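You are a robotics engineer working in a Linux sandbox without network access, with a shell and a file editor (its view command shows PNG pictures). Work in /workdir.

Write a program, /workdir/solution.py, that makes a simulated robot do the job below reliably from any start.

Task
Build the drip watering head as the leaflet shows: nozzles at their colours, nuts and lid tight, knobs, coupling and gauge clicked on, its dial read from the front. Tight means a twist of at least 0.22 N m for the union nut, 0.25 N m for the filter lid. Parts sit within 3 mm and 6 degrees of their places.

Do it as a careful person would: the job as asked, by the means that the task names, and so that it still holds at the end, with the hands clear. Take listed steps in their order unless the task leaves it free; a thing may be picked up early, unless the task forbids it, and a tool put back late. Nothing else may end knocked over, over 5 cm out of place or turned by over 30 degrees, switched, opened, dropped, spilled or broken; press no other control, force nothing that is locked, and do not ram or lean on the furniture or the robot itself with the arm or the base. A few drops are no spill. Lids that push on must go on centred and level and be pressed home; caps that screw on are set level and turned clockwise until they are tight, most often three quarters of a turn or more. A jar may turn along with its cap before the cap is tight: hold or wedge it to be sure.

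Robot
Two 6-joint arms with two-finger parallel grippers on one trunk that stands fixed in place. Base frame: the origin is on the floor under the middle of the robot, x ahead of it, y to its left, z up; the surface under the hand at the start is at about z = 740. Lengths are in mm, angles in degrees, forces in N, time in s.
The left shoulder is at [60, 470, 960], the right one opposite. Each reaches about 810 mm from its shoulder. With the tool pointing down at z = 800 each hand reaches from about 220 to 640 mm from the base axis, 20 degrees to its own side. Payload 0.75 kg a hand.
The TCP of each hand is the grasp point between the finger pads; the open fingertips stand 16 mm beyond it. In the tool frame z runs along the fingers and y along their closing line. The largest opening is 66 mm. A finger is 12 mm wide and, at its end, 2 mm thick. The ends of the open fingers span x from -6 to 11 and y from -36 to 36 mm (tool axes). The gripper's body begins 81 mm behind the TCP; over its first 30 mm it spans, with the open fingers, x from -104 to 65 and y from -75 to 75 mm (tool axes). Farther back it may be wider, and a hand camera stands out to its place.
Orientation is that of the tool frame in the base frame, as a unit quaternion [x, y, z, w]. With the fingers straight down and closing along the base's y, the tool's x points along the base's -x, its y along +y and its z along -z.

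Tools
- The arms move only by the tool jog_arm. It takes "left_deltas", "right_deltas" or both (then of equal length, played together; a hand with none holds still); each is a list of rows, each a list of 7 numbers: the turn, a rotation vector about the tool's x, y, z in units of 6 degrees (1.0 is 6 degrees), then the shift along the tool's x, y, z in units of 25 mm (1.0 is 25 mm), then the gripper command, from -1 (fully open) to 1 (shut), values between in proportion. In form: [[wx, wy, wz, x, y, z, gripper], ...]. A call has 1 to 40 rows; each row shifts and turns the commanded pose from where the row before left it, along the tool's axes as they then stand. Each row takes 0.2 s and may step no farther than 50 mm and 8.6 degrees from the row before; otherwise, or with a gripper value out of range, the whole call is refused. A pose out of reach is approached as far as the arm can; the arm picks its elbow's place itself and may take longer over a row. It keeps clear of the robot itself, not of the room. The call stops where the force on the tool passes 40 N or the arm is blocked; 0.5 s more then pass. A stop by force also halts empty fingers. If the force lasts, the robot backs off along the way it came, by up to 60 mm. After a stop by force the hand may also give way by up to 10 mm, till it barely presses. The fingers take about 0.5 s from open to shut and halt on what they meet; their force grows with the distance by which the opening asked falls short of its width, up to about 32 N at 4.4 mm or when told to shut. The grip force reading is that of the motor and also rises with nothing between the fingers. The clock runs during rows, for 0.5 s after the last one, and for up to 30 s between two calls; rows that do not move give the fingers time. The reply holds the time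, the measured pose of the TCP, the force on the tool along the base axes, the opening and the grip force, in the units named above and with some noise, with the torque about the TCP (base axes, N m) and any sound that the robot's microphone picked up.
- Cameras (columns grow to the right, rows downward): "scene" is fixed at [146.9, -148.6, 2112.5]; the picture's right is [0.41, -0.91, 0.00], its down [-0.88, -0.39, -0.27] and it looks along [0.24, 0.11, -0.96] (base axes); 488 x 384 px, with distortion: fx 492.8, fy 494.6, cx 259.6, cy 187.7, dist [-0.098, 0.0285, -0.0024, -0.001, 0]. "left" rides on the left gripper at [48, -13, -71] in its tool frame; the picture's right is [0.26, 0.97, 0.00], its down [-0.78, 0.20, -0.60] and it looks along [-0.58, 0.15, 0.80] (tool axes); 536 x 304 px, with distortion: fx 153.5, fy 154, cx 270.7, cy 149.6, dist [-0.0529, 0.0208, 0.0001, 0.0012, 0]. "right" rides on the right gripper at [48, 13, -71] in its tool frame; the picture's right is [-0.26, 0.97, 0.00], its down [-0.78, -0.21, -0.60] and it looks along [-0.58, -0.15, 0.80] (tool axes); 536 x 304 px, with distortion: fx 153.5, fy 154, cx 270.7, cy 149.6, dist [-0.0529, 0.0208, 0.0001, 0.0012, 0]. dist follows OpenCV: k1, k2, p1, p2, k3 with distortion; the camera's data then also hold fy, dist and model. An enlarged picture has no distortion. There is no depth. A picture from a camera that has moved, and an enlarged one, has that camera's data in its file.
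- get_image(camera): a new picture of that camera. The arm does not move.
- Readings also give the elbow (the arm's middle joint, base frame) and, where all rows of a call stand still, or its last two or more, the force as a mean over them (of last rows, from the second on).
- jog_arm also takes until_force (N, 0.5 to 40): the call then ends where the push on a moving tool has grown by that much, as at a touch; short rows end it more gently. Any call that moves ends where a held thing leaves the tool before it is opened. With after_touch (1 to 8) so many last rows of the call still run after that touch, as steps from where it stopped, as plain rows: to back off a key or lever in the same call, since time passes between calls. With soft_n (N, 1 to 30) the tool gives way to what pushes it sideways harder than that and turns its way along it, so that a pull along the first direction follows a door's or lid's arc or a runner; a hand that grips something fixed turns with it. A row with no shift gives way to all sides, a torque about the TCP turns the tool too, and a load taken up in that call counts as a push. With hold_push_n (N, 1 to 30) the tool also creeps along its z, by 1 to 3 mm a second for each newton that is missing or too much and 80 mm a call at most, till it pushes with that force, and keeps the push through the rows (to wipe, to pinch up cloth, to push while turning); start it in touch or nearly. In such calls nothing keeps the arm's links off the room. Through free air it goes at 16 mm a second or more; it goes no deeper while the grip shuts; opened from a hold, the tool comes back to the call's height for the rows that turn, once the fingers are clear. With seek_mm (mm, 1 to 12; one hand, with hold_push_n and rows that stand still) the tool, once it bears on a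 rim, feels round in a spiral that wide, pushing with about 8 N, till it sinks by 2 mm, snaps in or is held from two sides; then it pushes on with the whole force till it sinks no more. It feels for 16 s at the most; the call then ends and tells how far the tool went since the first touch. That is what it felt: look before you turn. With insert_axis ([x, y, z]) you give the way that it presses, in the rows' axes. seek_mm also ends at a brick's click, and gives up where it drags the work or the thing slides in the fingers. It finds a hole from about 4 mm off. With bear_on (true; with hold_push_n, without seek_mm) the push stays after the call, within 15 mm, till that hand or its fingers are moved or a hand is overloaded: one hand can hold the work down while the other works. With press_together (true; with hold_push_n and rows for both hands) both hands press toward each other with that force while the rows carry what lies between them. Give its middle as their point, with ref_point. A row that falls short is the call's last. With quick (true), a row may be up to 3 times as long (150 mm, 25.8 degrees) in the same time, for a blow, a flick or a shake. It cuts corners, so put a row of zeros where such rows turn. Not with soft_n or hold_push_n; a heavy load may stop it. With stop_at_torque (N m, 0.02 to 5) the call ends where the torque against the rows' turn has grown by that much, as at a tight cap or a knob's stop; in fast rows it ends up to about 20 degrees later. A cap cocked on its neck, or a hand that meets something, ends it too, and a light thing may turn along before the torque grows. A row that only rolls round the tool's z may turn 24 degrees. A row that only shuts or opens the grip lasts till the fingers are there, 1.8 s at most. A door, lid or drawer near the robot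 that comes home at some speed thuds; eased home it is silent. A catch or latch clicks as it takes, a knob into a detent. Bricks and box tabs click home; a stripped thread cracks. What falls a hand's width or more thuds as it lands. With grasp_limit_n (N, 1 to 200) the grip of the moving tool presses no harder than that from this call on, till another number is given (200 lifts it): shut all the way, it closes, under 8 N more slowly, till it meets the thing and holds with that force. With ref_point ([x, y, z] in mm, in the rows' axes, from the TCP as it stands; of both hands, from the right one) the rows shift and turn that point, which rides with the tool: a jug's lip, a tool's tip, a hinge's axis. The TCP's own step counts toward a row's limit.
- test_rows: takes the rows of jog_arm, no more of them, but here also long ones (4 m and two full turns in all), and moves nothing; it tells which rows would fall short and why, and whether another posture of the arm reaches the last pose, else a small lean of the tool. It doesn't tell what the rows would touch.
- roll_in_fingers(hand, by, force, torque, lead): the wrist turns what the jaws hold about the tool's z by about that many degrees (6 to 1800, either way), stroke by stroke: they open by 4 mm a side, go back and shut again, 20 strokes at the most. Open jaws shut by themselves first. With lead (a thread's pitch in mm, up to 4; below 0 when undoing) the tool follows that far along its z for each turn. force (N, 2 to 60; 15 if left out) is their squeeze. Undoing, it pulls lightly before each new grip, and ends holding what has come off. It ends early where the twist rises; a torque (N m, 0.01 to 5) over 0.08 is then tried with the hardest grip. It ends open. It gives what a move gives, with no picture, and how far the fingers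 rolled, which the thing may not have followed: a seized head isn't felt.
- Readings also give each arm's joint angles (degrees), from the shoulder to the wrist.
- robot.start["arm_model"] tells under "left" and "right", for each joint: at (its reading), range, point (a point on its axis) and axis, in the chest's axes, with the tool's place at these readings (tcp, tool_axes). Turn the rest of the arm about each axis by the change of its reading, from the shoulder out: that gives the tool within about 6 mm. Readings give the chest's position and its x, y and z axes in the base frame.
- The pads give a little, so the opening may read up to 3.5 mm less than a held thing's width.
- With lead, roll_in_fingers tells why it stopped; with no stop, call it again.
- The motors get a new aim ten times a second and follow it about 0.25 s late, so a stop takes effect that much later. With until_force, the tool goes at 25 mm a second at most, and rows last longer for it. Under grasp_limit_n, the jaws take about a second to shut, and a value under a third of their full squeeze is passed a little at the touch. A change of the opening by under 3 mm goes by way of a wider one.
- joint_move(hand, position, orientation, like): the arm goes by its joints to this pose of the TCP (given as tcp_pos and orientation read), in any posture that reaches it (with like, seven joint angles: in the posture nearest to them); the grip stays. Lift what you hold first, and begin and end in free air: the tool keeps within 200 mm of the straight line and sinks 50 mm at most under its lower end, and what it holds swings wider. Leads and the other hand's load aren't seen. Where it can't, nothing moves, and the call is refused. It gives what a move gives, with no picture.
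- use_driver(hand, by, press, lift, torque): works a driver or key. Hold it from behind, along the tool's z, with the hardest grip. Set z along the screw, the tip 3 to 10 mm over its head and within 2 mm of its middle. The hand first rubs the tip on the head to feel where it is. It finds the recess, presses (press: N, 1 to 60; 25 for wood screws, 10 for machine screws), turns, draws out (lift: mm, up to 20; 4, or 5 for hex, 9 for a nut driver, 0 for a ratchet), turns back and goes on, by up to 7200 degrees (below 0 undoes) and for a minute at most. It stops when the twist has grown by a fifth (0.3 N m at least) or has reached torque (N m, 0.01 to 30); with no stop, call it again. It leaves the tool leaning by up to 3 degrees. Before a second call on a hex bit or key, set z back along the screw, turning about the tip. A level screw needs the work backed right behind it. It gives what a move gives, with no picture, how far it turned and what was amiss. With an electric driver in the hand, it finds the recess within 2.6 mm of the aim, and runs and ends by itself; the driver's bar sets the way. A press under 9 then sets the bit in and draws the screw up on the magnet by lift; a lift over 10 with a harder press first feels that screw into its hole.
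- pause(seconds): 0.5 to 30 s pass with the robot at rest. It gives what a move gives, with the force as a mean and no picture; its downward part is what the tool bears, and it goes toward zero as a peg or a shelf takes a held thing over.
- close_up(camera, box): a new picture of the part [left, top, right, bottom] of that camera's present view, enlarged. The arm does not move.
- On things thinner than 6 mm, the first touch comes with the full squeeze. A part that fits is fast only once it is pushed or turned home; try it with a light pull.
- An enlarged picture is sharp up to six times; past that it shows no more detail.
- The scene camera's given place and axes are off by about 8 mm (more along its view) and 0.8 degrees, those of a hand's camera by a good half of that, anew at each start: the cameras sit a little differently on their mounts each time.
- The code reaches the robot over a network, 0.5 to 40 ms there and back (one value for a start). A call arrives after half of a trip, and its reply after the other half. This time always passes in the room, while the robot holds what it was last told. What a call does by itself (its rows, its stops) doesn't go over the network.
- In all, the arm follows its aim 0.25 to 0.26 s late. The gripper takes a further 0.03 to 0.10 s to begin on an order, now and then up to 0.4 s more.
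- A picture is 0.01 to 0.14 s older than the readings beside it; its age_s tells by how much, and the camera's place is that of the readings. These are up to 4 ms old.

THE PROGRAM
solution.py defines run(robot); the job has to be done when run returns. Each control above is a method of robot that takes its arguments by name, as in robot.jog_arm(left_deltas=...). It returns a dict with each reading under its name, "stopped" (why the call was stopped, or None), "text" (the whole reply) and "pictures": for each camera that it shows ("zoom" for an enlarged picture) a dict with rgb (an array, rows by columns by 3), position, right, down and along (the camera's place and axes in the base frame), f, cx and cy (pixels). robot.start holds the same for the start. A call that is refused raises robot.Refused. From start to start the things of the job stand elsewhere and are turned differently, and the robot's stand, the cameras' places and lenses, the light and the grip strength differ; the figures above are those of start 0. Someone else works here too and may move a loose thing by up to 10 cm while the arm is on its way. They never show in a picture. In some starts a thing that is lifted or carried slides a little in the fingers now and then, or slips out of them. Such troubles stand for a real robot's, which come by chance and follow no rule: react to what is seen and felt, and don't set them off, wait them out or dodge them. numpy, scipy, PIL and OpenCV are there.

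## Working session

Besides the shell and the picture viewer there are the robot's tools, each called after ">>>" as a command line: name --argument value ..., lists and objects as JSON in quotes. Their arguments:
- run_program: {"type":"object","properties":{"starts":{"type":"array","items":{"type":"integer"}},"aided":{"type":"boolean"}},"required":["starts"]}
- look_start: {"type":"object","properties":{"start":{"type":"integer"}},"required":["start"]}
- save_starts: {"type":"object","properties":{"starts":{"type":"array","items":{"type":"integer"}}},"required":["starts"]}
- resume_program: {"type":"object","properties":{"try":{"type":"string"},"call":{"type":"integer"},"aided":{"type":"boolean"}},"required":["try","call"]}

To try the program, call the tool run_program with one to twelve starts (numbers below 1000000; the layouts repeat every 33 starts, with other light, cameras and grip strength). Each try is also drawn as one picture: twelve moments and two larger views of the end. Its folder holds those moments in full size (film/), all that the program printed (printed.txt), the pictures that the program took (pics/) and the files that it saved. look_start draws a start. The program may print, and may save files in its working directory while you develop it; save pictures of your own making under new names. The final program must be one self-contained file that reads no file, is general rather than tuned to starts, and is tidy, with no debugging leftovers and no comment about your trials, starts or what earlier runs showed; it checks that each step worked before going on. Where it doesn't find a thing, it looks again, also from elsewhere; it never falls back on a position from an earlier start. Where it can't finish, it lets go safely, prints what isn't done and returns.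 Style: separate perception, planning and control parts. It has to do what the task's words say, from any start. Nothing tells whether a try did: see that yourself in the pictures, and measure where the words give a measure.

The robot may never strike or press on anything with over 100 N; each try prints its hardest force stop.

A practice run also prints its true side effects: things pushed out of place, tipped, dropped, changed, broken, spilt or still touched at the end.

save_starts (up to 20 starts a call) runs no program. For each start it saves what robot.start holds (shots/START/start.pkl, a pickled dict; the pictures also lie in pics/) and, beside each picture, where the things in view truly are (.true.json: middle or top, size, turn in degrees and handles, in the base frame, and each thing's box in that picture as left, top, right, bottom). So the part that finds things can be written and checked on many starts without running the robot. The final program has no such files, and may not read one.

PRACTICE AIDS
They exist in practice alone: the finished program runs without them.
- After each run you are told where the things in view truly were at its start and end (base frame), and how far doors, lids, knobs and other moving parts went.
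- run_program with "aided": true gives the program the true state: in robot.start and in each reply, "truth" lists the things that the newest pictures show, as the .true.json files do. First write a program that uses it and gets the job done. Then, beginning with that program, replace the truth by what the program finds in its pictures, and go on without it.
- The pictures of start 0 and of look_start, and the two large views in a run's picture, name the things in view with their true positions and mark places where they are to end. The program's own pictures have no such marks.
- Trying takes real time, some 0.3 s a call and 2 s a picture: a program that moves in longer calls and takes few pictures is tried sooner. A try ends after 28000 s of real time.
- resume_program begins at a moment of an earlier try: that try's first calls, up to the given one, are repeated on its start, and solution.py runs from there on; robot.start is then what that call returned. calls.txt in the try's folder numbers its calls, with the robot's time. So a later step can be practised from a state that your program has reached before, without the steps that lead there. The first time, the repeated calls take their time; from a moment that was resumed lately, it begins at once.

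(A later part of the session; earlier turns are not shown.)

```bash
cd /workdir && cat src/90_job*
```

```text
# ======================================================================================
# The job
# ======================================================================================

class Job:
    def __init__(self, robot):
        self.body, self.bench = Body(robot), Bench(seats=leaflet_steps(list(NOZZLES)))
        self.planner = Planner(self.bench, self.body.calibration.arms)
        self.lookout = Lookout(self.body, self.bench)
        self.hands = Hands(self.body, self.bench, self.lookout, self.planner)

    def get_ready(self):
        self.body.park(Room(self.bench))
        self.lookout.calibrate()
        self.bench.seats = leaflet_steps(self.lookout.label_colours())
        self.lookout.search(np.array([self.bench.plate.x, -200, TABLE]), 30)
        self.bench.outline_boards()

    def find(self, kind):
        """A loose part of a kind: of those that are well seen, the nearest one to the robot."""
        for search, views in ((self.lookout.search_fallen, 20), (self.lookout.search, 30), (self.lookout.search_fallen, 80)):
            if kind in self.bench.missing():
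                search(self.bench.last_seen.get(kind, self.bench.plate.pose[:3, 3]), views, kind)
        parts = [part for part in self.bench.loose if part.kind is kind]
        if not parts:
            raise Trouble(f"no {kind.name} is to be found")
        return min(parts, key=lambda part: length(part.centre[:2]) + 1000 * (part.score < WELL_SEEN))

    def bring(self, seat):
        """Takes a part to its seat, by way of the table where one grip does not do; gives the arm that put it on."""
        for _ in range(8):
            part = self.find(seat.kind)
            transfer, last = self.planner.next_move(part, seat)
            if self.hands.approach(part, transfer):
                arm = self.body.arms[transfer.hand]
                self.hands.pick(part, transfer)
                if last:
                    self.hands.insert(arm, seat, transfer.target)
                    return arm
                self.hands.put_down(arm, transfer.target)
        raise Trouble(f"the {seat.kind.name} cannot be brought to its place")

    def clear_away(self, part, keep_out):
        transfer = self.planner.to_table(part, keep_out=keep_out)
        if transfer.cost == np.inf:
            raise Trouble(f"the {part.kind.name} cannot be taken out of the plate's way")
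        if self.hands.approach(part, transfer):
            self.hands.pick(part, transfer)
            self.hands.put_down(self.body.arms[transfer.hand], transfer.target)

    def place_plate(self):
        """Slides the plate to where the hands reach all that is left to do."""
        for _ in range(10):
            shift = self.planner.plate_goal()
            if shift is None:
                return
            way = self.planner.swept(shift)
            blocking = [part for part in self.bench.loose
                        if cv2.pointPolygonTest(way, tuple(part.centre[:2]), True) > -part.kind.radius - 15]
            if blocking:
                self.clear_away(blocking[0], way)
            else:
                self.hands.drag(self.planner.next_stroke(shift))
                self.body.park(Room(self.bench))
                self.lookout.locate_plate()
                for arm in self.body.arms.values():
                    self.lookout.sight_plate(arm, [(270, 15, 0)])

    def check(self, seat, arm=None):
        if not self.lookout.see_seated(seat, arm):
            raise Trouble(f"the {seat.kind.name} is not seen in its place")

    def fill(self, seat):
        """Does what is still to be done at a seat."""
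        self.empty_hands()
        self.place_plate()
        self.check(seat, self.bring(seat) if seat.height is None else None)
        for _ in range(2):
            if not seat.fast:
                self.check(seat, self.hands.screw(seat) if seat.fastening == "screw" else self.hands.press(seat))
        if not seat.fast and seat.kind not in RINGS:        # a ring is also pressed flat by the part that follows it
            raise Trouble(f"the {seat.kind.name} is not fast")
        seat.done = True

    def empty_hands(self):
        for arm in self.body.arms.values():
            if arm.load:
                self.hands.put_down(arm, self.planner.to_rest(arm.hand, arm.load, arm.held.centre))

    def note_loss(self, arm):
        """A part has left the fingers; if that was over its seat, it may be in place."""
        lost, arm.load = arm.held, None
        self.bench.last_seen[lost.kind] = lost.centre
        seat = self.bench.open_seats[0]
        if seat.kind is lost.kind and length((self.bench.place(seat) - lost.centre)[:2]) < 15:
            seat.height = seat.rest if seat.fastening == "screw" else seat.home

    def withdraw(self):
        """Takes the hands up and out of the work; a hand keeps the part that it carries."""
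        for arm in self.body.arms.values():
            if arm.load and not arm.holding:
                self.note_loss(arm)
        for arm in self.body.arms.values():
            self.body.play({arm: arm.ease()})
            if not arm.load:
                arm.open_to(min(66, arm.gap + 12))
            if arm.tool[2, 3] < TABLE + 140:
                self.body.move({arm: [drawn_in(arm.chain, shifted(arm.tool, z * UP)) for z in (15, 35, 60)]}, pace=10)

    def recover(self):
        self.withdraw()
        self.lookout.locate_plate()
        self.empty_hands()
        for seat in self.bench.open_seats[:1]:
            for below in self.bench.beneath(seat):
                self.check(below)

    @staticmethod
    def succeeds(step, *arguments):
        try:
            step(*arguments)
        except (Trouble, ValueError, LookupError, ArithmeticError, cv2.error) as trouble:
            print("Trouble:", trouble)
            return False
        return True

    def attempt(self, tries, step, *arguments):
        for _ in range(tries):
            if self.succeeds(step, *arguments):
                return True
            self.succeeds(self.recover)
        return False

    def build(self):
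        failures = Counter()
        while self.bench.open_seats and failures[self.bench.open_seats[0]] < 10 and sum(failures.values()) < 40:
            seat = self.bench.open_seats[0]
            failures[seat] += not self.attempt(1, self.fill, seat)

    def finish(self):
        self.empty_hands()
        self.body.park(Room(self.bench))

    def run(self):
        if self.attempt(3, self.get_ready):
            self.build()
        self.attempt(3, self.finish)
        for seat in self.bench.open_seats:
            print("Not done:", seat.kind.name)


def run(robot):
    Job(robot).run()
```

```bash
cd /workdir && cat src/30_vision* src/35_finding*
```

```text
# ======================================================================================
# Perception: pictures
# ======================================================================================

NO_SOLIDS = np.zeros((0, 7))


def hidden_by(solids, eye, points, margin):
    """Which points lie behind one of the cylinders, each grown by the margin."""
    axis = solids[:, 3:6] - solids[:, :3]
    height, axis, origin, rays = length(axis), unit(axis), eye - solids[:, :3], points - eye
    level, climb = (origin * axis).sum(1), rays @ axis.T
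    a = (rays ** 2).sum(1)[:, None] - climb ** 2 + 1e-9
    b = rays @ origin.T - climb * level
    c = (origin ** 2).sum(1) - level ** 2 - (solids[:, 6] + margin) ** 2
    root = np.sqrt(np.maximum(b * b - a * c, 0))
    climb = np.where(abs(climb) < 1e-6, 1e-6, climb)
    ends = (-margin - level) / climb, (height + margin - level) / climb
    enter, leave = np.maximum((-b - root) / a, np.minimum(*ends)), np.minimum((-b + root) / a, np.maximum(*ends))
    return ((enter < leave) & (enter < 1) & (leave > 0)).any(1)


class View:
    """An undistorted picture, with the pose of its camera and of the hand that carries it."""

    def __init__(self, picture, camera, tool=None, gap=0.0):
        self.rgb = picture["rgb"]
        self.size = np.array(self.rgb.shape[1::-1])
        self.focal, self.centre = picture["f"], np.array([picture["cx"], picture["cy"]])
        self.camera, self.tool, self.gap = camera, tool, gap
        self.smooth = cv2.GaussianBlur(self.rgb.astype(np.float32), (0, 0), 0.9)
        self.grain = float(np.percentile(length(np.diff(self.smooth[::3], axis=1)), 30))
        self.heeded = np.ones(self.rgb.shape[:2], np.float32)       # the pixels whose edges count
        self.maps = {}

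    @property
    def eye(self):
        return self.camera[:3, 3]

    def local(self, points):
        return (points - self.eye) @ self.camera[:3, :3]

    def pixels(self, points):
        local = self.local(points)
        return local[..., :2] / np.maximum(local[..., 2:], 1) * self.focal + self.centre

    def on_level(self, pixels, z):
        """Where the rays through the pixels meet a level plane."""
        flat = (pixels - self.centre) / self.focal
        rays = np.concatenate([flat, np.ones_like(flat[..., :1])], -1) @ self.camera[:3, :3].T
        return self.eye + rays * (z - self.eye[2]) / np.minimum(rays[..., 2:], -1e-3)

    def scale(self, point):
        """Pixels per mm at a point."""
        return self.focal / max(self.local(point)[2], 30)

    def behind_fingers(self, points, margin=0.7):
        hidden = np.zeros(len(points), bool)
        if self.tool is None:
            return hidden
        local = carry(inverse(self.tool), np.vstack([self.eye, points]))
        for side, planes in itertools.product((-1, 1), FINGER_PLANES):
            outside = (local * (1, side, 1) - (0, self.gap / 2, 0)) @ planes[:, :3].T + planes[:, 3] - margin
            slope = outside[1:] - outside[0]
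            crossing = -outside[0] / np.where(abs(slope) < 1e-9, 1e-9, slope)
            hidden |= np.where(slope < 0, crossing, 0).max(1) < np.where(slope >= 0, crossing, 1).min(1).clip(max=1)
        return hidden

    def shows(self, points, own=NO_SOLIDS, others=NO_SOLIDS):
        pixels = self.pixels(points)
        shown = (self.local(points)[:, 2] > 10) & (pixels > 3).all(1) & (pixels < self.size - 4).all(1)
        shown[shown] = ~hidden_by(own, self.eye, points[shown], -0.35)
        shown[shown] = ~(hidden_by(others, self.eye, points[shown], 0.7) | self.behind_fingers(points[shown]))
        return shown

    def outline(self, shape, at, others=NO_SOLIDS, spacing=5.0):
        """The visible edge points of a shape (in its own frame), their pixels and their normals."""
        points, directions = shape.edges(carry(inverse(at), self.eye), spacing / self.scale(at[:3, 3]))
        shown = self.shows(carry(at, points), shape.solids(at), others)
        points, directions = points[shown], directions[shown]
        pixels = self.pixels(carry(at, points))
        along = unit(self.pixels(carry(at, points + 0.1 * directions)) - pixels)
        return points, pixels, along[:, ::-1] * (1, -1)

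    def sample(self, pixels):
        pixels = pixels.astype(np.float32)
        return cv2.remap(self.smooth, pixels[..., 0], pixels[..., 1], cv2.INTER_LINEAR, borderMode=cv2.BORDER_REPLICATE)

    def edges_across(self, pixels, normals, reach):
        """Along each normal: the offsets of the picture's edges, and their strengths from 0 to 1."""
        offsets, along = np.arange(-reach - 2, reach + 3), normals[:, None, ::-1] * (1, -1)
        line = pixels[:, None] + offsets[:, None] * normals[:, None]
        before, middle, after = (self.sample(line + k * along) for k in (-1.5, 0, 1.5))
        profile = (before + middle + after) / 3
        slope = length(profile[:, 2:] - profile[:, :-2]) / 2
        left, top, right = slope[:, :-2], slope[:, 1:-1], slope[:, 2:]
        crosswise = length(after - before)[:, 2:-2] / 3
        floor = 1.2 + 1.5 * self.grain
        heeded = cv2.remap(self.heeded, line[:, 2:-2].astype(np.float32), None, cv2.INTER_NEAREST) > 0
        peak = (top >= left) & (top > right) & (top > floor) & (top > 1.3 * crosswise) & heeded
        where = offsets[2:-2] + np.where(peak, 0.5 * (left - right) / np.minimum(left - 2 * top + right, -1e-6), 0)
        return where, np.where(peak, top / (top + 2 * floor), 0)

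    def direction_maps(self, shrink):
        """How much each pixel of the shrunken picture looks like an edge of each of 8 directions."""
        if shrink not in self.maps:
            small, heeded = (cv2.resize(image, None, fx=1 / shrink, fy=1 / shrink, interpolation=cv2.INTER_AREA)
                             for image in (self.smooth, self.heeded))
            gx, gy = cv2.Sobel(small, -1, 1, 0) / 8, cv2.Sobel(small, -1, 0, 1) / 8
            xx, xy, yy = (gx * gx).sum(2), (gx * gy).sum(2), (gy * gy).sum(2)
            strength = heeded * np.sqrt(xx + yy) / (np.sqrt(xx + yy) + 12)
            maps = []
            for a in np.arange(8) * np.pi / 8:
                share = (xx * np.cos(a) ** 2 + xy * np.sin(2 * a) + yy * np.sin(a) ** 2) / (xx + yy + 1e-3)
                maps.append(cv2.GaussianBlur((share ** 3 - 0.3) * strength, (0, 0), 0.8))
            self.maps[shrink] = np.array(maps, np.float32)
        return self.maps[shrink]


@dataclass
class Fit:
    pose: np.ndarray
    score: float = 0.0      # the share of the visible outline that lies on edges of the picture
    points: int = 0

    @property
    def evidence(self):
        """Tells a whole outline from one that explains only a piece of the thing."""
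        return (self.score - 0.35) * np.sqrt(self.points)


def slide(view, shape, at, reach, grain, others=NO_SOLIDS):
    """Slides a shape level, by up to the reach, to where its outline fits best; gives the pose and a score."""
    scale = view.scale(at[:3, 3])
    shrink = int(max(1, round(grain * scale)))
    _, pixels, normals = view.outline(shape, at, others, spacing=2.5 * shrink)
    if len(pixels) < 8:
        return at, 0.0
    span = int(reach * scale / shrink) + 1
    maps = np.pad(view.direction_maps(shrink), ((0, 0), (span, span + 1), (span, span + 1)))
    windows = np.lib.stride_tricks.sliding_window_view(maps, (2 * span + 1, 2 * span + 1), axis=(1, 2))
    cells = ((pixels + 0.5) / shrink).astype(int)
    bins = np.round(np.arctan2(normals[:, 1], normals[:, 0]) / np.pi * 8).astype(int) % 8
    scores = windows[bins, cells[:, 1], cells[:, 0]].mean(0)
    step = (np.array(np.unravel_index(scores.argmax(), scores.shape))[::-1] - span) * shrink
    here, there = view.on_level(np.array([pixels.mean(0), pixels.mean(0) + step]), at[2, 3] + 10)
    return shifted(at, there - here), float(scores.max())


def fit_edges(view, shape, start, spread, capture, others=NO_SOLIDS, prior=None, worth=15, axes=np.eye(3)):
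    """Moves a shape till its outline lies on the picture's edges, which may be `capture` mm away.

    `spread` tells how far the pose may be from the prior one (by default the start), as a twist in the axes.
    `worth` is the number of independent measurements that the whole outline is good for.
    """
    at, prior = start, start if prior is None else prior
    scale, both = view.scale(start[:3, 3]), np.kron(np.eye(2), axes)
    stiffness = both / np.square(spread) @ both.T
    fine = max(0.8, 0.15 * scale)
    rounds = int(np.log(max(capture * scale / fine, 1)) / np.log(1.5)) + 2
    for width in np.geomspace(max(capture * scale, fine), fine, rounds):
        points, pixels, normals = view.outline(shape, at, others)
        if len(points) < 10:
            return Fit(start)
        where, strength = view.edges_across(pixels, normals, int(2.5 * width) + 1)
        for _ in range(4):
            world = carry(at, points)
            offset = ((view.pixels(world) - pixels) * normals).sum(1)
            weights = strength * np.exp(-0.5 * ((where - offset[:, None]) / width) ** 2)
            total = weights.sum(1)
            error = (weights * where).sum(1) / (total + 1e-9) - offset
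            trust = total / (total + 0.2) * min(1, worth / len(points)) / (0.5 * width) ** 2
            local = view.local(world)
            pull = np.c_[normals, -(normals * local[:, :2]).sum(1) / local[:, 2]] * view.focal / local[:, 2:]
            pull = pull @ view.camera[:3, :3].T
            jacobian = np.c_[pull, np.radians(np.cross(world - at[:3, 3], pull))]
            at = moved(at, np.linalg.solve(jacobian.T @ (jacobian * trust[:, None]) + stiffness,
                                           jacobian.T @ (trust * error) + stiffness @ twist_between(at, prior)))
    near = (strength > 0) & (abs(where - offset[:, None]) < max(1.2, 0.35 * scale))
    return Fit(at, float(near.any(1).mean()), len(points))


# ======================================================================================
# Perception: finding the plate and the parts
# ======================================================================================

# Colours as the logarithms of red and of blue over green.
COLOURS = {"wood": (0.24, -0.28), "red": (0.76, -0.2), "green": (-0.42, -0.3), "blue": (-0.3, 0.5),
           "yellow": (0.2, -0.9), "grey": (0.0, 0.02)}


def colour_mask(view, colour):
    if "colours" not in view.maps:
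        logs = np.log(view.smooth + 10)
        chroma = logs[..., None, ::2] - logs[..., None, 1:2]
        view.maps["colours"] = length(chroma - np.float32(list(COLOURS.values()))).argmin(-1)
    return view.maps["colours"] == list(COLOURS).index(colour)


def edges_of(view, kind):
    """The view in which a part's edges are sought. The gasket's are faint, so only its redness is kept."""
    if kind is not GASKET:
        return view
    logs, tint = np.log(view.smooth + 10), copy.copy(view)
    red = logs[..., :1] - logs[..., 1:2]
    tint.smooth = np.repeat(150 * (red - max(float(np.median(red)), 0.2) - 0.1).clip(0, 0.3), 3, 2)
    tint.maps, tint.grain = {}, 3.0
    return tint


def silhouette(view, points):
    return cv2.convexHull(view.pixels(points).clip(-3000, 3000).astype(np.float32))


def filled(view, outlines, grown=0):
    """A mask of the picture's pixels inside the outlines."""
    mask = np.zeros(view.rgb.shape[:2], np.uint8)
    for outline in outlines:
        cv2.fillConvexPoly(mask, outline.round().astype(np.int32), 1)
    return cv2.dilate(mask, np.ones((2 * grown + 1,) * 2, np.uint8)) > 0


def finger_mask(view):
    fingers = [carry(view.tool, (np.vstack(pair) + (0, view.gap / 2, 0)) * (1, side, 1))
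               for side in (-1, 1) for pair in zip(FINGER_CORNERS[:2], FINGER_CORNERS[1:3])]
    return filled(view, [silhouette(view, finger) for finger in fingers], grown=int(view.focal / 60))


def blobs(view, colour, hidden):
    """The outlines of the patches of a colour, and whether each is seen whole."""
    mask = cv2.morphologyEx((colour_mask(view, colour) & ~hidden).astype(np.uint8), cv2.MORPH_OPEN, np.ones((3, 3)))
    border = cv2.dilate(np.pad(hidden[1:-1, 1:-1], 1, constant_values=True).astype(np.uint8), np.ones((3, 3)))
    for contour in cv2.findContours(mask, cv2.RETR_EXTERNAL, cv2.CHAIN_APPROX_NONE)[0]:
        if cv2.contourArea(contour) > 25:
            whole = border[contour[:, 0, 1], contour[:, 0, 0]].mean() < 0.1
            yield cv2.convexHull(contour).astype(np.float32), whole


def overlap(a, b):
    common = cv2.intersectConvexConvex(a, b)[0]
    return common / (cv2.contourArea(a) + cv2.contourArea(b) - common + 1e-6)


def centre_of(outline):
    moments = cv2.moments(outline)
    return np.array([moments["m10"], moments["m01"]]) / (moments["m00"] + 1e-9)


def coloured_points(kind, at):
    """The points that bound the patch of colour that a part shows."""
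    return carry(at, kind.hull[kind.hull[:, 2] > kind.height - 1.5] if kind.shiny and at[2, 2] > 0.7 else kind.hull)


def share_of(view, colour, points, others=NO_SOLIDS):
    """The share of the visible points that show a colour."""
    columns, rows = view.pixels(points[view.shows(points, others=others)]).round().astype(int).T
    return colour_mask(view, colour)[rows, columns].sum() / max(len(rows), 4)


def colour_share(view, kind, at, others=NO_SOLIDS):
    """The share of a part's visible surface that shows its colour."""
    points = coloured_points(kind, at)
    return share_of(view, kind.colour, points.mean(0) + (points - points.mean(0)) * (0.92 if kind is GASKET else 0.75), others)


def attitudes(kind):
    """The ways in which a part may be laid out: upright or on its side."""
    yield np.eye(3)
    if kind not in RINGS:
        slant = np.degrees(np.arctan2(3.6, 30)) if kind.shape is NOZZLE_SHAPE else 0
        for yaw in range(0, 180 if kind.reversible else 360, 15):
            yield rot(UP * yaw) @ rot((0, 90 + slant, 0))


def spread_for(kind, at, across, height):
    """How far a part that rests may be from a pose: one that stands can only be shifted."""
    if at[2, 2] < 0.7:
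        return [across, across, height, 3, 3, 12]
    return [across, across, height] + [8 if kind in RINGS else 0.3] * 2 + [0.01]


def explain_blob(view, outline, kind):
    """The pose of a part that best explains a patch of colour."""
    guesses = []
    for turn in attitudes(kind):
        at = kind.resting(0, 0, BOARD + kind.raised, turn)
        at = shifted(at, (view.on_level(centre_of(outline), at[2, 3]) - at[:3, 3]))
        for _ in range(2):
            points = coloured_points(kind, at)
            here, there = view.on_level(np.array([centre_of(silhouette(view, points)), centre_of(outline)]),
                                        points[:, 2].mean())
            at = shifted(at, there - here)
        guesses.append((overlap(silhouette(view, coloured_points(kind, at)), outline), at))
    fits, edges = [Fit(np.eye(4))], edges_of(view, kind)
    for match, at in guesses[:1] + sorted(guesses[1:], key=lambda guess: -guess[0])[:2]:
        if match > 0.35:
            start, _ = slide(edges, kind.shape, at, 5, 0.7)
            fit = fit_edges(edges, kind.shape, start, spread_for(kind, at, 8, 4), 2)
            match = max(overlap(silhouette(view, points), outline)
                        for points in (coloured_points(kind, fit.pose), carry(fit.pose, kind.hull)))
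            fit.score *= min(1, match / 0.8) * (1 if at[2, 2] > 0.7 else 0.85)
            if kind in RINGS:
                fit.score *= 1 - 0.5 * share_of(view, kind.colour, carry(fit.pose, circle(1.5, kind.height, 6)))
            fits.append(fit)
    return max(fits, key=lambda fit: fit.score)


def find_parts(view, kinds, ignored=()):
    """The parts that a view shows whole. `ignored` are sets of points that bound other things."""
    hidden, found = finger_mask(view) | filled(view, [silhouette(view, points) for points in ignored]), []
    for colour in dict.fromkeys(kind.colour for kind in kinds):
        for outline, whole in blobs(view, colour, hidden):
            if whole:
                trials = [(kind, explain_blob(view, outline, kind)) for kind in kinds if kind.colour == colour]
                found.append(max(trials, key=lambda trial: trial[1].score))
    return [Part(kind, fit.pose, fit.score) for kind, fit in found if fit.score > 0.45]


def fit_resting(view, part, reach, others):
    """Finds a part again that rests within a reach of where it was."""
    kind, edges = part.kind, edges_of(view, part.kind)
    start, _ = slide(edges, kind.shape, part.pose, reach, 0.7, others)
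    fit = fit_edges(edges, kind.shape, start, spread_for(kind, start, 8, 6), 4 if kind is GASKET else 2, others, worth=25)
    if kind is SEAL and angle_between(fit.pose[:3, 2], UP) < 10:
        level = flat_pose(*fit.pose[:3, 3], heading(start[:, 0]))
        fit = fit_edges(view, kind.shape, level, [8, 8, 6, 0.01, 0.01, 0.01], 1, others)
    fit.score *= min(1, colour_share(view, kind, fit.pose, others) / 0.6)
    return fit


def fit_held(view, load, sure):
    """Finds a part between the fingers, also where it has slid or swung in them; `sure` if it was seen there before."""
    kind, at, pad = load.kind, view.tool @ load.pose, carry(view.tool, PAD)
    forward = unit(np.cross(view.tool[:3, 1], at[:3, 2]))
    axes = np.column_stack([forward, np.cross(at[:3, 2], forward), at[:3, 2]])
    edges, droop = edges_of(view, kind), 3 if kind is GASKET else 1.5
    fits = [fit_edges(edges, kind.shape, at, [2, 1, 2, droop, 2.5, 0.01], 1.5, worth=30, axes=axes)]
    if sure:
        fits.append(fit_edges(edges, kind.shape, at, [0.3] * 5 + [0.01], 0.4, axes=axes))
        fits[0].score -= 0.06
    if max(fit.score for fit in fits) < 0.7:
        for x, z, swung in itertools.product((-4, 0, 4), (0, -5), (-12, 0, 12)):
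            start = pose(pad + axes @ (x, 0, z), rot(axes[:, 1] * swung)) @ pose(-pad) @ at
            fits.append(fit_edges(edges, kind.shape, start, [4, 1, 4, droop, 8, 0.01], 2.5, worth=30, axes=axes))
            fits[-1].score -= 0.1
    for fit in fits:
        fit.score *= min(1, colour_share(view, kind, fit.pose) / 0.5)
    return max(fits, key=lambda fit: fit.score)


def fit_seated(view, seat, plate, others):
    """Finds a part on its fitting, also where it stands too high or aside."""
    kind, others, fits = seat.kind, np.vstack([others, PLATE.solids(plate)]), []
    edges = edges_of(view, kind)
    for z, reach in ((seat.height, 0), (seat.height + 2, 8), (seat.rim, 8)):
        start = slide(edges, kind.shape, plate @ seat.at(z), reach, 0.7, others)[0] if reach else plate @ seat.at(z)
        fits.append(fit_edges(edges, kind.shape, start, [2, 2, 4, 4, 4, 0.01], 3, others, worth=30))
        fits[-1].score *= min(1, colour_share(view, kind, fits[-1].pose, others) / 0.5) * (0.9 if reach else 1)
        if fits[-1].score > 0.8:
            break
    return max(fits, key=lambda fit: fit.score)


def judge_seat(view, seat, plate, fit):
    """Whether a part is on its seat, and whether it lies flat. A seal shows as red in the outlet's mouth, not on its rim."""
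    if seat.kind is SEAL:
        mouth, rim = (share_of(view, "red", carry(plate @ seat.at(seat.rim), circle(r, 0, 24))) for r in (6.5, 12.3))
        return mouth > 0.3 and rim < 0.2, mouth > 0.75
    off = twist_between(plate @ seat.at(seat.height), fit.pose)
    errors = np.array([length(off[:2]), abs(off[2]), length(off[3:5])])
    there = fit.score > 0.5 and (errors < {GASKET: (3, 14, 21), SCREEN: (3, 5, 5)}.get(seat.kind, (4, 8, 12))).all()
    if there and seat.kind is GAUGE:
        dial, match = read_dial(view, fit.pose)
        there = match < 0.35 or abs(dial) < 5.5
    return there, seat.kind is not GASKET or errors[2] < 9


def fit_plate(view, guess, reach, others):
    """Finds the plate again within a reach of where it was."""
    if reach < 6:
        return fit_edges(view, PLATE, guess, [4, 4, 3, 0.7, 0.7, 1], reach, others, worth=60)
    turned = [slide(view, PLATE, guess @ flat_pose(0, 0, 0, yaw), reach, 2.5, others) for yaw in range(-9, 10, 3)]
    return fit_edges(view, PLATE, max(turned, key=lambda trial: trial[1])[0], [30, 30, 20, 5, 5, 8], 7, others, worth=60)


def find_plate(view, others=NO_SOLIDS):
    """Finds the plate anywhere in a view, beginning at its coloured labels."""
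    guesses = [(flat_pose(0, 0, TABLE), 0.0)]
    for colour in NOZZLES:
        for outline, _ in blobs(view, colour, finger_mask(view)):
            corners = view.on_level(outline[:, 0], TABLE + PLATE_SIZE[2])[:, :2].astype(np.float32)
            (x, y), sides, angle = cv2.minAreaRect(corners)
            if 42 < max(sides) < 68 and 11 < min(sides) < 27:
                for yaw, column in itertools.product(angle + 90 * (sides[1] > sides[0]) + np.array([0, 180]), COLUMNS):
                    at = flat_pose(x, y, TABLE, yaw) @ pose((-column, -LABEL_ROW, 0))
                    guesses.append(slide(view, PLATE, at, 12, 2.5, others))
    fits = [fit_edges(view, PLATE, at, [30, 30, 20, 5, 5, 8], 7, others, worth=60)
            for at, score in sorted(guesses, key=lambda guess: -guess[1])[:3] if score > 0]
    return max(fits, key=lambda fit: fit.score * min(1, fit.points / 250), default=Fit(np.eye(4)))


def label_votes(view, plate):
    """For each label, the share of it that shows each of the nozzles' colours."""
    patch = np.array([(x, LABEL_ROW + y, PLATE_SIZE[2]) for x in range(-24, 25, 4) for y in range(-6, 7, 3)])
    votes = []
    for column in COLUMNS:
        points = carry(plate, patch + (column, 0, 0))
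        columns, rows = view.pixels(points[view.shows(points, PLATE.solids(plate))]).round().astype(int).T
        votes.append([colour_mask(view, colour)[rows, columns].sum() / len(patch) for colour in NOZZLES])
    return np.array(votes)


def dial_pattern(image):
    """The fine detail of a dial, drawn at 3 pixels per mm, by angle and radius."""
    detail = cv2.GaussianBlur(image, (0, 0), 1.0) - cv2.GaussianBlur(image, (0, 0), 5.0)
    return [cv2.warpPolar(detail, (54, 360), (66 + dx, 66 + dy), 54, cv2.INTER_LINEAR)[:, 12:]
            for dx, dy in itertools.product((0, -1.5, 1.5), repeat=2)]


def drawn_dial():
    """The gauge's face when it is read from -y: nine ticks, the needle at the first, and BAR below the hub."""
    image = np.zeros((133, 133), np.uint8)
    strokes = [(225 - 33.75 * k, 15.2 if k % 2 else 12.8, 18, 255) for k in range(9)] + [(225, 0, 13, 150)]
    for angle, inner, outer, white in strokes:
        way = 3 * np.array([np.cos(np.radians(angle)), -np.sin(np.radians(angle))])
        ends = [tuple(np.round((66 + radius * way) * 16).astype(int)) for radius in (inner, outer)]
        cv2.line(image, *ends, white, 3, cv2.LINE_AA, 4)
    cv2.putText(image, "BAR", (43, 107), cv2.FONT_HERSHEY_SIMPLEX, 0.76, 255, 2, cv2.LINE_AA)
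    return dial_pattern(image.astype(np.float32))[0]


def read_dial(view, at):
    """By how much a gauge's dial is turned in the frame of a pose, and how well it then matches."""
    steps = (np.arange(133) - 66) / 3
    face = np.stack([*np.meshgrid(steps, -steps), np.full((133, 133), GAUGE.height)], -1)
    drawn, matches = drawn_dial(), []
    for seen in dial_pattern(view.sample(view.pixels(carry(at, face))).mean(2)):
        spectrum = (np.fft.rfft(seen, axis=0) * np.fft.rfft(drawn, axis=0).conj()).sum(1)
        matches.append(np.fft.irfft(spectrum) / (np.linalg.norm(seen) * np.linalg.norm(drawn) + 1e-6))
    matches = np.max(matches, axis=0)
    return wrap(-float(matches.argmax())), float(matches.max())
```

```bash
cd /workdir && cat src/37_fallen* src/40_calibration* src/70_lookout*
```

```text
# ======================================================================================
# Perception: a part that has fallen
# ======================================================================================

def any_attitude(kind):
    """Turns that cover all the ways in which a part may come to lie among other things."""
    step, last = np.degrees(7 / max(kind.radius, kind.height / 2)), 90 if kind.reversible else 180
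    for tilt in np.linspace(0, last, round(90 / step) * last // 90 + 1):
        for yaw in np.linspace(0, 360, max(1, round(360 / step * np.sin(np.radians(tilt)))), endpoint=False):
            yield rot(UP * yaw) @ rot((0, tilt, 0))


class Clutter:
    """A view in which only those edges count that have a part's colour and belong to no known thing."""

    def __init__(self, view, kind, bench):
        self.view, self.kind, self.edges = view, kind, copy.copy(edges_of(view, kind))
        self.solids = np.vstack([bench.solids(), PLATE.solids(bench.plate.pose)])
        known = filled(view, [silhouette(view, hull) for hull in bench.patches(kind.colour)], grown=4) | finger_mask(view)
        heeded = cv2.dilate(colour_mask(view, kind.colour).astype(np.uint8), np.ones((7, 7))) & ~known
        for pixel in view.outline(PLATE, bench.plate.pose, spacing=2)[1]:
            cv2.circle(heeded, pixel.round().astype(int), 2, 0, -1)
        self.edges.heeded, self.edges.maps = heeded.astype(np.float32), {}

    def guesses(self, centres, reach):
        """Poses within a reach of the centres, the likeliest first."""
        shape, middle = self.kind.shape, self.kind.middle
        slid = [slide(self.edges, shape, pose(centre - turn @ middle, turn), reach, 1.3)
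                for centre in centres for turn in any_attitude(self.kind)]
        slid = sorted(slid, key=lambda guess: -guess[1])[:80]
        return [at for at, score in sorted(slid, key=lambda guess: -guess[1] * len(self.view.outline(shape, guess[0])[0]) ** 0.5)]

    def fit(self, start, eye, spread, capture):
        """Fits the part's outline; the spread is given across and along the ray from an eye."""
        view, kind = self.view, self.kind
        axes = rot(turn_onto(-UP, unit(start[:3, 3] - eye)))
        fit = fit_edges(self.edges, kind.shape, start, spread, capture, self.solids, worth=25, axes=axes)
        fit.score *= min(1, colour_share(view, kind, fit.pose, self.solids) / 0.6)
        fit.score *= min(1, fit.points / (0.6 * len(view.outline(kind.shape, fit.pose)[0]) + 1))
        return fit

    def pixel(self, at):
        return self.view.pixels(carry(at, self.kind.middle))

    def apart(self, poses, most):
        """The poses, of which so many at most are kept for each place in the picture."""
        kept = []
        for at in poses:
            near = 0.7 * self.kind.radius * self.view.scale(at[:3, 3])
            if sum(length(self.pixel(at) - self.pixel(other)) < near for other in kept) < most:
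                kept.append(at)
        return kept

    def candidates(self):
        """The poses in which the part may be lying in this view, the likeliest first."""
        pixels = lattice((0.2, 0.8, 3), (0.28, 0.72, 2)) * self.view.size
        guesses = self.guesses(np.vstack([self.view.on_level(pixels, TABLE + z) for z in (15, 42)]), 45)
        fits = [self.fit(at, self.view.eye, [6, 6, 12, 15, 15, 15], 3) for at in self.apart(guesses, 5)[:20]]
        whole = [fit for fit in fits if fit.score > 0.45 and self.view.shows(carry(fit.pose, self.kind.hull)).all()]
        return self.apart([fit.pose for fit in sorted(whole, key=lambda fit: -fit.evidence)], 1)

    def fit_both(self, at, second):
        """Fits the part in this view and a second one, each telling how far along the other's ray it lies."""
        for one, other, capture in ((second, self, 4), (self, second, 2.5), (second, self, 1.2)):
            there = one.fit(at, other.view.eye, [1.5, 1.5, 10, 8, 8, 8], capture)
            at = there.pose
        here, kind = self.fit(at, second.view.eye, [0.6, 0.6, 0.6, 1, 1, 1], 0.8), self.kind
        inner = carry(at, kind.middle + (kind.hull - kind.middle) * (1 if kind is GASKET else 0.7))
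        buried = hidden_by(self.solids, at[:3, 3] + 2000 * UP, inner, -2) | (inner[:, 2] < TABLE - 5)
        return Fit(at, np.sqrt(here.score * there.score) * (buried.mean() < 0.15), here.points + there.points)

    def confirm(self, candidate, second):
        """The pose near a candidate's ray that best fits both views. Some parts look much the same either way up."""
        middle, turn = self.kind.middle, candidate[:3, :3]
        centres = [self.view.on_level(self.pixel(candidate), TABLE + z) for z in range(5, 80, 14)]
        starts = second.guesses(centres, 7)[:8] + [pose(centre - turn @ middle, turn) for centre in centres]
        best = max((self.fit_both(at, second) for at in starts), key=lambda fit: fit.evidence)
        flipped = best.pose @ pose(2 * middle, rot((180, 0, 0)))
        ways = [[one.fit(at, one.view.eye, [0.01] * 6, 0.8) for one in (self, second)] for at in (best.pose, flipped)]
        kept, turned = (sum(fit.points * (fit.score - 0.36) for fit in way) for way in ways)
        if flipped[2, 2] > 0 if self.kind.reversible else turned > kept:
            best.pose = flipped
        return best


# ======================================================================================
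# Perception: where the hands, their cameras and the plate truly are
# ======================================================================================

def picture_pose(picture):
    axes = np.column_stack([picture["right"], picture["down"], picture["along"]])
    return pose(picture["position"], Rotation.from_matrix(axes).as_matrix())


def read_pose(reply, hand):
    return pose(reply[hand + "_tcp_pos"], Rotation.from_quat(reply[hand + "_orientation"]).as_matrix())


@dataclass(eq=False)
class Mark:
    """A thing that stands still at a known height while it is looked at."""
    x: float
    y: float
    z: float
    yaw: float = 0.0

    @property
    def pose(self):
        return flat_pose(self.x, self.y, self.z, self.yaw)


class Calibration:
    """Learns from sightings of marks how far each arm lies from its readings.

    For each arm it keeps the joints' zero errors, their give under the arm's weight, and a turn of
    the camera about the fingertips.
    """

    SPREAD = np.array([2.0, 2.0, 2.0, 4.0, 2.5, 4.0] + [0.02, 0.15, 0.5, 0.7, 0.7, 0.02] + [0.35] * 3)
    NOISE = np.array([0.35] * 3 + [0.1] * 3)

    def __init__(self, start):
        chest = np.array(start["chest position"])
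        self.arms = {h: Kinematics(start["arm_model"][h], chest) for h in HANDS}
        self.mounts = {h: inverse(read_pose(start, h)) @ picture_pose(start["pictures"][h]) for h in HANDS}
        self.errors = {h: np.zeros(len(self.SPREAD)) for h in HANDS}
        self.sightings = {h: [] for h in HANDS}

    def joint_errors(self, hand, angles):
        return self.errors[hand][:6] + self.errors[hand][6:12] * self.arms[hand].weight_torques(angles)

    def read_angles(self, hand, true):
        """The readings at which an arm's joints stand at true angles."""
        return true - self.joint_errors(hand, true - self.arms[hand].errors)

    def mount(self, hand):
        return moved(pose(FINGERTIP), np.r_[0, 0, 0, self.errors[hand][12:]]) @ pose(-FINGERTIP) @ self.mounts[hand]

    def add_sighting(self, hand, angles, mark, seen):
        """Takes in a mark's pose as the camera saw it. The first sightings and the latest ones are kept."""
        sightings = self.sightings[hand]
        sightings.append((angles, self.arms[hand].weight_torques(angles), mark, seen))
        if len(sightings) > 24:
            del sightings[10]
        for _ in range(4):
            if self.refine() < 0.2:
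                break
        self.arms[hand].errors = self.joint_errors(hand, angles)

    def refine(self):
        """One step of robust least squares over all sightings; gives the step's size."""
        n = len(self.SPREAD)
        marks = list(dict.fromkeys(sighting[2] for hand in HANDS for sighting in self.sightings[hand]))
        stiffness = np.r_[np.tile(self.SPREAD ** -2, 2), np.full(3 * len(marks), 1e-4)]
        normal = np.diag(stiffness)
        pull = -stiffness * np.r_[self.errors["left"], self.errors["right"], np.zeros(3 * len(marks))]
        for side, hand in enumerate(HANDS):
            errors, mount = self.errors[hand], self.mount(hand)
            for angles, torques, mark, seen in self.sightings[hand]:
                tool, joints = self.arms[hand].jacobian(angles + errors[:6] + errors[6:12] * torques, FINGERTIP)
                miss = twist_between(tool @ pose(FINGERTIP), mark.pose @ inverse(mount @ seen) @ pose(FINGERTIP)) / self.NOISE
                jacobian, first = np.zeros((6, len(stiffness))), n * side
                jacobian[:, first:first + 12] = np.c_[joints, joints * torques]
                jacobian[3:, first + 12:first + n] = tool[:3, :3]
                first = 2 * n + 3 * marks.index(mark)
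                jacobian[:2, first:first + 2] = -np.eye(2)
                jacobian[:, first + 2] = -np.r_[np.radians(np.cross(UP, carry(tool, FINGERTIP) - mark.pose[:3, 3])), UP]
                jacobian /= self.NOISE[:, None]
                trust = max(0.02, 1 / (1 + miss @ miss / 25))
                normal += trust * jacobian.T @ jacobian
                pull += trust * jacobian.T @ miss
        step = np.linalg.solve(normal, pull)
        for side, hand in enumerate(HANDS):
            self.errors[hand] += step[side * n:side * n + n]
        for mark, (x, y, yaw) in zip(marks, step[2 * n:].reshape(-1, 3)):
            mark.x, mark.y, mark.yaw = mark.x + x, mark.y + y, mark.yaw + yaw
        return np.abs(step[:2 * n]).max()


def find_mount(picture, mount, gap):
    """Where the camera sits on the hand, from its picture of the open fingertips."""
    shape, tips = finger_shape(gap), pose(turn=tool_turn(0))
    shape.lines = [(a - FINGERTIP, b - FINGERTIP) for a, b in shape.lines]
    view, fits = View(picture, tips @ pose(-FINGERTIP) @ mount), []
    for depth in (-7, 0, 7):
        start, _ = slide(view, shape, shifted(tips, depth * unit(view.eye)), 16, 0.8)
        fits.append(fit_edges(view, shape, start, [8, 8, 8, 0.4, 0.4, 0.4], 1.5, prior=tips, worth=40))
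    best = max(fits, key=lambda fit: fit.score)
    return pose(FINGERTIP) @ inverse(best.pose) @ view.camera, best.score


# ======================================================================================
# Control: taking the cameras where they are needed
# ======================================================================================

def around(centre, radius, below, above):
    return np.vstack([circle(radius, z, 8) for z in (-below, above)]) + centre


class Lookout:
    """Keeps the bench and the calibration up to date."""

    def __init__(self, body, bench):
        self.body, self.bench, self.calibration = body, bench, body.calibration
        self.votes = np.zeros((3, 3))

    def arm_for(self, point, favourite=None):
        """The arm that is nearer to a point, unless the favourite is about as near."""
        return min(self.body.arms.values(), key=lambda arm: length(point - arm.chain.shoulder) - 110 * (arm is favourite))

    def go_and_look(self, arm, target, distance, width, pitch=0, turn=0):
        """A view of the given half width of a target, from a distance; None if the arm cannot give one."""
        goal = viewpoint(arm.chain, self.calibration.mount(arm.hand), target, distance, pitch, turn)
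        if goal is None:
            return None
        self.body.travel({arm: goal}, Room(self.bench))
        return arm.look(target + np.outer((-width, width), arm.camera[:3, 0]), border=0)

    def obstacles(self, arm, without=None):
        return np.vstack([self.bench.solids(without)] + ([arm.held.solids] if arm.load else []))

    # --- The plate --------------------------------------------------------------------

    def take_plate(self, arm, view, fit, fresh):
        """Takes in a sighting of the plate; `fresh` if it may have moved since the last one."""
        if fresh:
            self.bench.plate = Mark(*fit.pose[:2, 3], TABLE, heading(fit.pose[:, 0]))
        seen = inverse(view.camera) @ fit.pose
        self.calibration.add_sighting(arm.hand, arm.angles, self.bench.plate, seen)
        return arm.camera @ seen

    def see_plate(self, arm, view, fresh=False):
        """The plate's pose as a close view shows it."""
        others = self.obstacles(arm)
        fit = fit_plate(view, self.bench.plate.pose, 2.5, others)
        if fit.score < 0.68:
            wider = [fit_plate(view, self.bench.plate.pose, reach, others) for reach in (5, 25)]
            fit = max([fit] + [fit_plate(view, trial.pose, 2.5, others) for trial in wider], key=lambda fit: fit.score)
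        if fit.score < 0.55 or fit.points < 60:
            raise Trouble("the plate is not seen where it was")
        jump = length(carry(fit.pose, PLATE_CORNERS) - carry(self.bench.plate.pose, PLATE_CORNERS)).min()
        return self.take_plate(arm, view, fit, fresh or jump > 4)

    def locate_plate(self):
        """Looks for the plate where it was, and then all over the table."""
        known = self.bench.plate
        targets = [(known.x, known.y)] if known else []
        targets += [(470, 20), (580, 20), (340, 20), (470, 180), (470, -150), (300, 180), (300, -150)]
        for turn, (x, y) in itertools.product((0, 30), targets):
            target = np.array([x, y, TABLE + 25])
            arm = self.arm_for(target)
            view, others = self.go_and_look(arm, target, 440, 310, 10, turn), self.obstacles(arm)
            if view is None:
                continue
            fits = [find_plate(view, others)] + ([fit_plate(view, known.pose, 40, others)] if known else [])
            fit = max(fits, key=lambda fit: fit.score)
            if fit.score > 0.72 and fit.points > 150:
                self.bench.plate = Mark(*fit.pose[:2, 3], TABLE, heading(fit.pose[:, 0]))
                return
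        raise Trouble("the plate is not to be found")

    def sight_plate(self, arm, views):
        """Looks at the whole plate from several sides, which teaches the arm where it is; gives how many views were good."""
        good = 0
        for distance, pitch, turn in views:
            view = self.go_and_look(arm, self.bench.plate.pose[:3, 3] + 30 * UP, distance, 240, pitch, turn)
            if view is None:
                continue
            fit = fit_plate(view, self.bench.plate.pose, 50, self.obstacles(arm))
            fit = fit_plate(view, fit.pose, 2.5, self.obstacles(arm))
            if fit.score > 0.72:
                self.votes += label_votes(view, fit.pose)
                self.take_plate(arm, view, fit, fresh=False)
                good += 1
        return good

    def calibrate(self):
        """Finds each camera on its hand, and each arm's errors."""
        for arm in self.body.arms.values():
            picture = arm.picture([170, 80, 370, 200])
            self.calibration.mounts[arm.hand], _ = find_mount(picture, self.calibration.mounts[arm.hand], arm.gap)
        self.locate_plate()
        for arm in self.body.arms.values():
            if self.sight_plate(arm, [(380, 25, 0), (300, 20, -30), (280, 30, 25), (260, 12, 0)]) < 3:
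                raise Trouble(f"the {arm.hand} camera does not show the plate well")

    def label_colours(self):
        orders = itertools.permutations(range(3))
        return [list(NOZZLES)[k] for k in max(orders, key=lambda order: self.votes[range(3), order].sum())]

    # --- The loose parts --------------------------------------------------------------

    def take_parts(self, view):
        """Takes in the parts that a view shows; of two in one place the better seen one stays."""
        bench = self.bench
        found = find_parts(view, KINDS, [carry(bench.plate.pose, PLATE_HULL)] + [part.hull for part in bench.mounted()])
        old = [part for part in bench.loose
               if not view.shows(part.hull).all() or colour_share(view, part.kind, part.pose) > 0.1]
        bench.loose = []
        for part in sorted(old + found, key=lambda part: -part.score):
            apart = (length((part.centre - other.centre)[:2]) > max(0.8 * (part.kind.radius + other.kind.radius), 20)
                     for other in bench.loose)
            if all(apart) and part.centre[0] < bench.back + 60:
                bench.loose.append(part)

    def sweep(self, near, distance, width, margin, pitch, turn, others=NO_SOLIDS):
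        """Views that cover the table, outward from a place, and overlap by a margin. One side is finished first."""
        cells, arm = lattice((220, 730, 18), (-570, 570, 39), (BOARD + 10, BOARD + 10, 1)), None
        other_side = (cells[:, 1] * np.sign(near[1]) < -60) & (abs(near[1]) > 150)
        cells = cells[np.argsort(length((cells - near)[:, :2]) + 400 * other_side)]
        while len(cells):
            target = cells[(abs(cells - cells[0])[:, :2] < (0.52 * width, 0.88 * width)).all(1)].mean(0) / 2 + cells[0] / 2
            arm, covered = self.arm_for(target, arm), length(cells - cells[0]) < 40
            view = self.go_and_look(arm, target, distance, width, pitch, turn - 0.5 * heading(target - arm.chain.shoulder))
            if view is not None:
                covered |= np.all([view.shows(cells, others=others)]
                                  + [view.shows(cells + offset) for offset in around(0, margin, 10, 30)], axis=0)
                yield view
            cells = cells[~covered]

    def search(self, near, views, kind=None):
        """Looks over the table till all the parts needed, or those of one kind, are known."""
        def wanting():
            return kind in self.bench.missing() if kind else self.bench.missing()

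        for part in self.bench.loose:
            part.score = min(part.score, 0.7)
        for pitch, turn in ((5, 0), (20, 35)):
            for view in itertools.islice(self.sweep(near, 360, 250, 42, pitch, turn), views if wanting() else 0):
                self.take_parts(view)
                if not wanting():
                    return

    def clutter(self, view, kind):
        """Sets a view right by what it shows of the plate, and tells its edges from those of the known things."""
        plate = self.bench.plate.pose
        fit = fit_plate(view, plate, 4, self.bench.solids())
        if fit.score > 0.65 and fit.points > 80:
            view.camera, view.tool = (plate @ inverse(fit.pose) @ at for at in (view.camera, view.tool))
        return Clutter(view, kind, self.bench)

    def search_fallen(self, near, views, kind):
        """Looks for a part in any attitude, also on the plate, and makes sure of it from a second side."""
        solids, margin = PLATE.solids(self.bench.plate.pose), max(kind.radius, kind.height / 2)
        for view in itertools.islice(self.sweep(near, 230, 125, margin, 5, 0, solids), views):
            first = self.clutter(view, kind)
            for candidate, turn in itertools.product(first.candidates()[:2], (70, -70)):
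                target = view.on_level(first.pixel(candidate), TABLE + 25)
                second = self.go_and_look(self.arm_for(target), target, 190, 100, 15, turn)
                fit = first.confirm(candidate, self.clutter(second, kind)) if second else Fit(candidate)
                if fit.score > (0.68 if kind.colour == "grey" else 0.56):      # the plate is grey too
                    self.bench.loose.append(Part(kind, self.bench.grounded(Part(kind, fit.pose))))
                    return

    def see_part(self, arm, part, reach):
        """Brings a part's pose up to date from where the hand stands; tells whether it was found."""
        view = arm.look(around(part.centre, part.kind.radius + reach, *[part.kind.height / 2] * 2))
        fit = fit_resting(view, part, reach, np.vstack([self.obstacles(arm, part), PLATE.solids(self.bench.plate.pose)]))
        if fit.score > 0.5:
            part.pose, part.score = fit.pose, max(part.score, fit.score)
            self.see_dial(view, part, part.pose)
        return fit.score > 0.5

    def see_held(self, arm, sure=True):
        """Brings the hold up to date; `sure` if the part has been seen in it before."""
        view = arm.look(around(arm.held.centre, arm.load.kind.radius + 6, *[arm.load.kind.height / 2 + 4] * 2))
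        fit = fit_held(view, arm.load, sure)
        if fit.score < 0.4:
            raise Trouble(f"the {arm.load.kind.name} is not seen between the fingers")
        arm.load.pose = inverse(view.tool) @ fit.pose
        self.see_dial(view, arm.load, fit.pose)

    @staticmethod
    def see_dial(view, part, at):
        if part.kind is GAUGE and at[2, 2] > 0.7:
            dial, match = read_dial(view, at)
            part.dial = dial if match > 0.35 else part.dial

    # --- The parts on the plate -------------------------------------------------------

    def seat_views(self, seat, arm):
        """Views of a seat, each with the plate's pose in it: from where the arm stands, if one is given, and from elsewhere."""
        for pitch, turn in [(None, None)] * bool(arm) + [(0, 0), (10, 35), (10, -35)]:
            middle = self.bench.place(seat, seat.height + seat.kind.height / 2)
            if pitch is not None:
                arm = self.arm_for(middle, arm)
                goal = viewpoint(arm.chain, self.calibration.mount(arm.hand), middle, 150, pitch, turn)
                if goal is None:
                    continue
                self.body.travel({arm: goal}, Room(self.bench))
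            view = arm.look(around(middle, 50, 25, seat.kind.height / 2 + 5))
            plate = self.see_plate(arm, view)
            view.camera = arm.camera
            yield view, plate

    def see_seated(self, seat, arm=None):
        """Tells whether a part is on its seat. If not, the seat counts as empty and the part as loose or as missing."""
        fits = []
        for view, plate in self.seat_views(seat, arm):
            fits.append(fit_seated(view, seat, plate, self.bench.solids(seat)))
            there, flat = judge_seat(view, seat, plate, fits[-1])
            if there:
                if seat.fastening == "none":
                    seat.fast, seat.done = flat, seat.done and flat
                if seat.kind is GASKET:
                    seat.high_side = heading((inverse(plate) @ fits[-1].pose)[2])
                return True
        best = max(fits, key=lambda fit: fit.score, default=Fit(None))
        if best.score > WELL_SEEN and not seat.turned:
            self.bench.loose.append(Part(seat.kind, best.pose, best.score))
        self.bench.last_seen[seat.kind] = self.bench.place(seat, BOARD)
        seat.empty()
        return False
```

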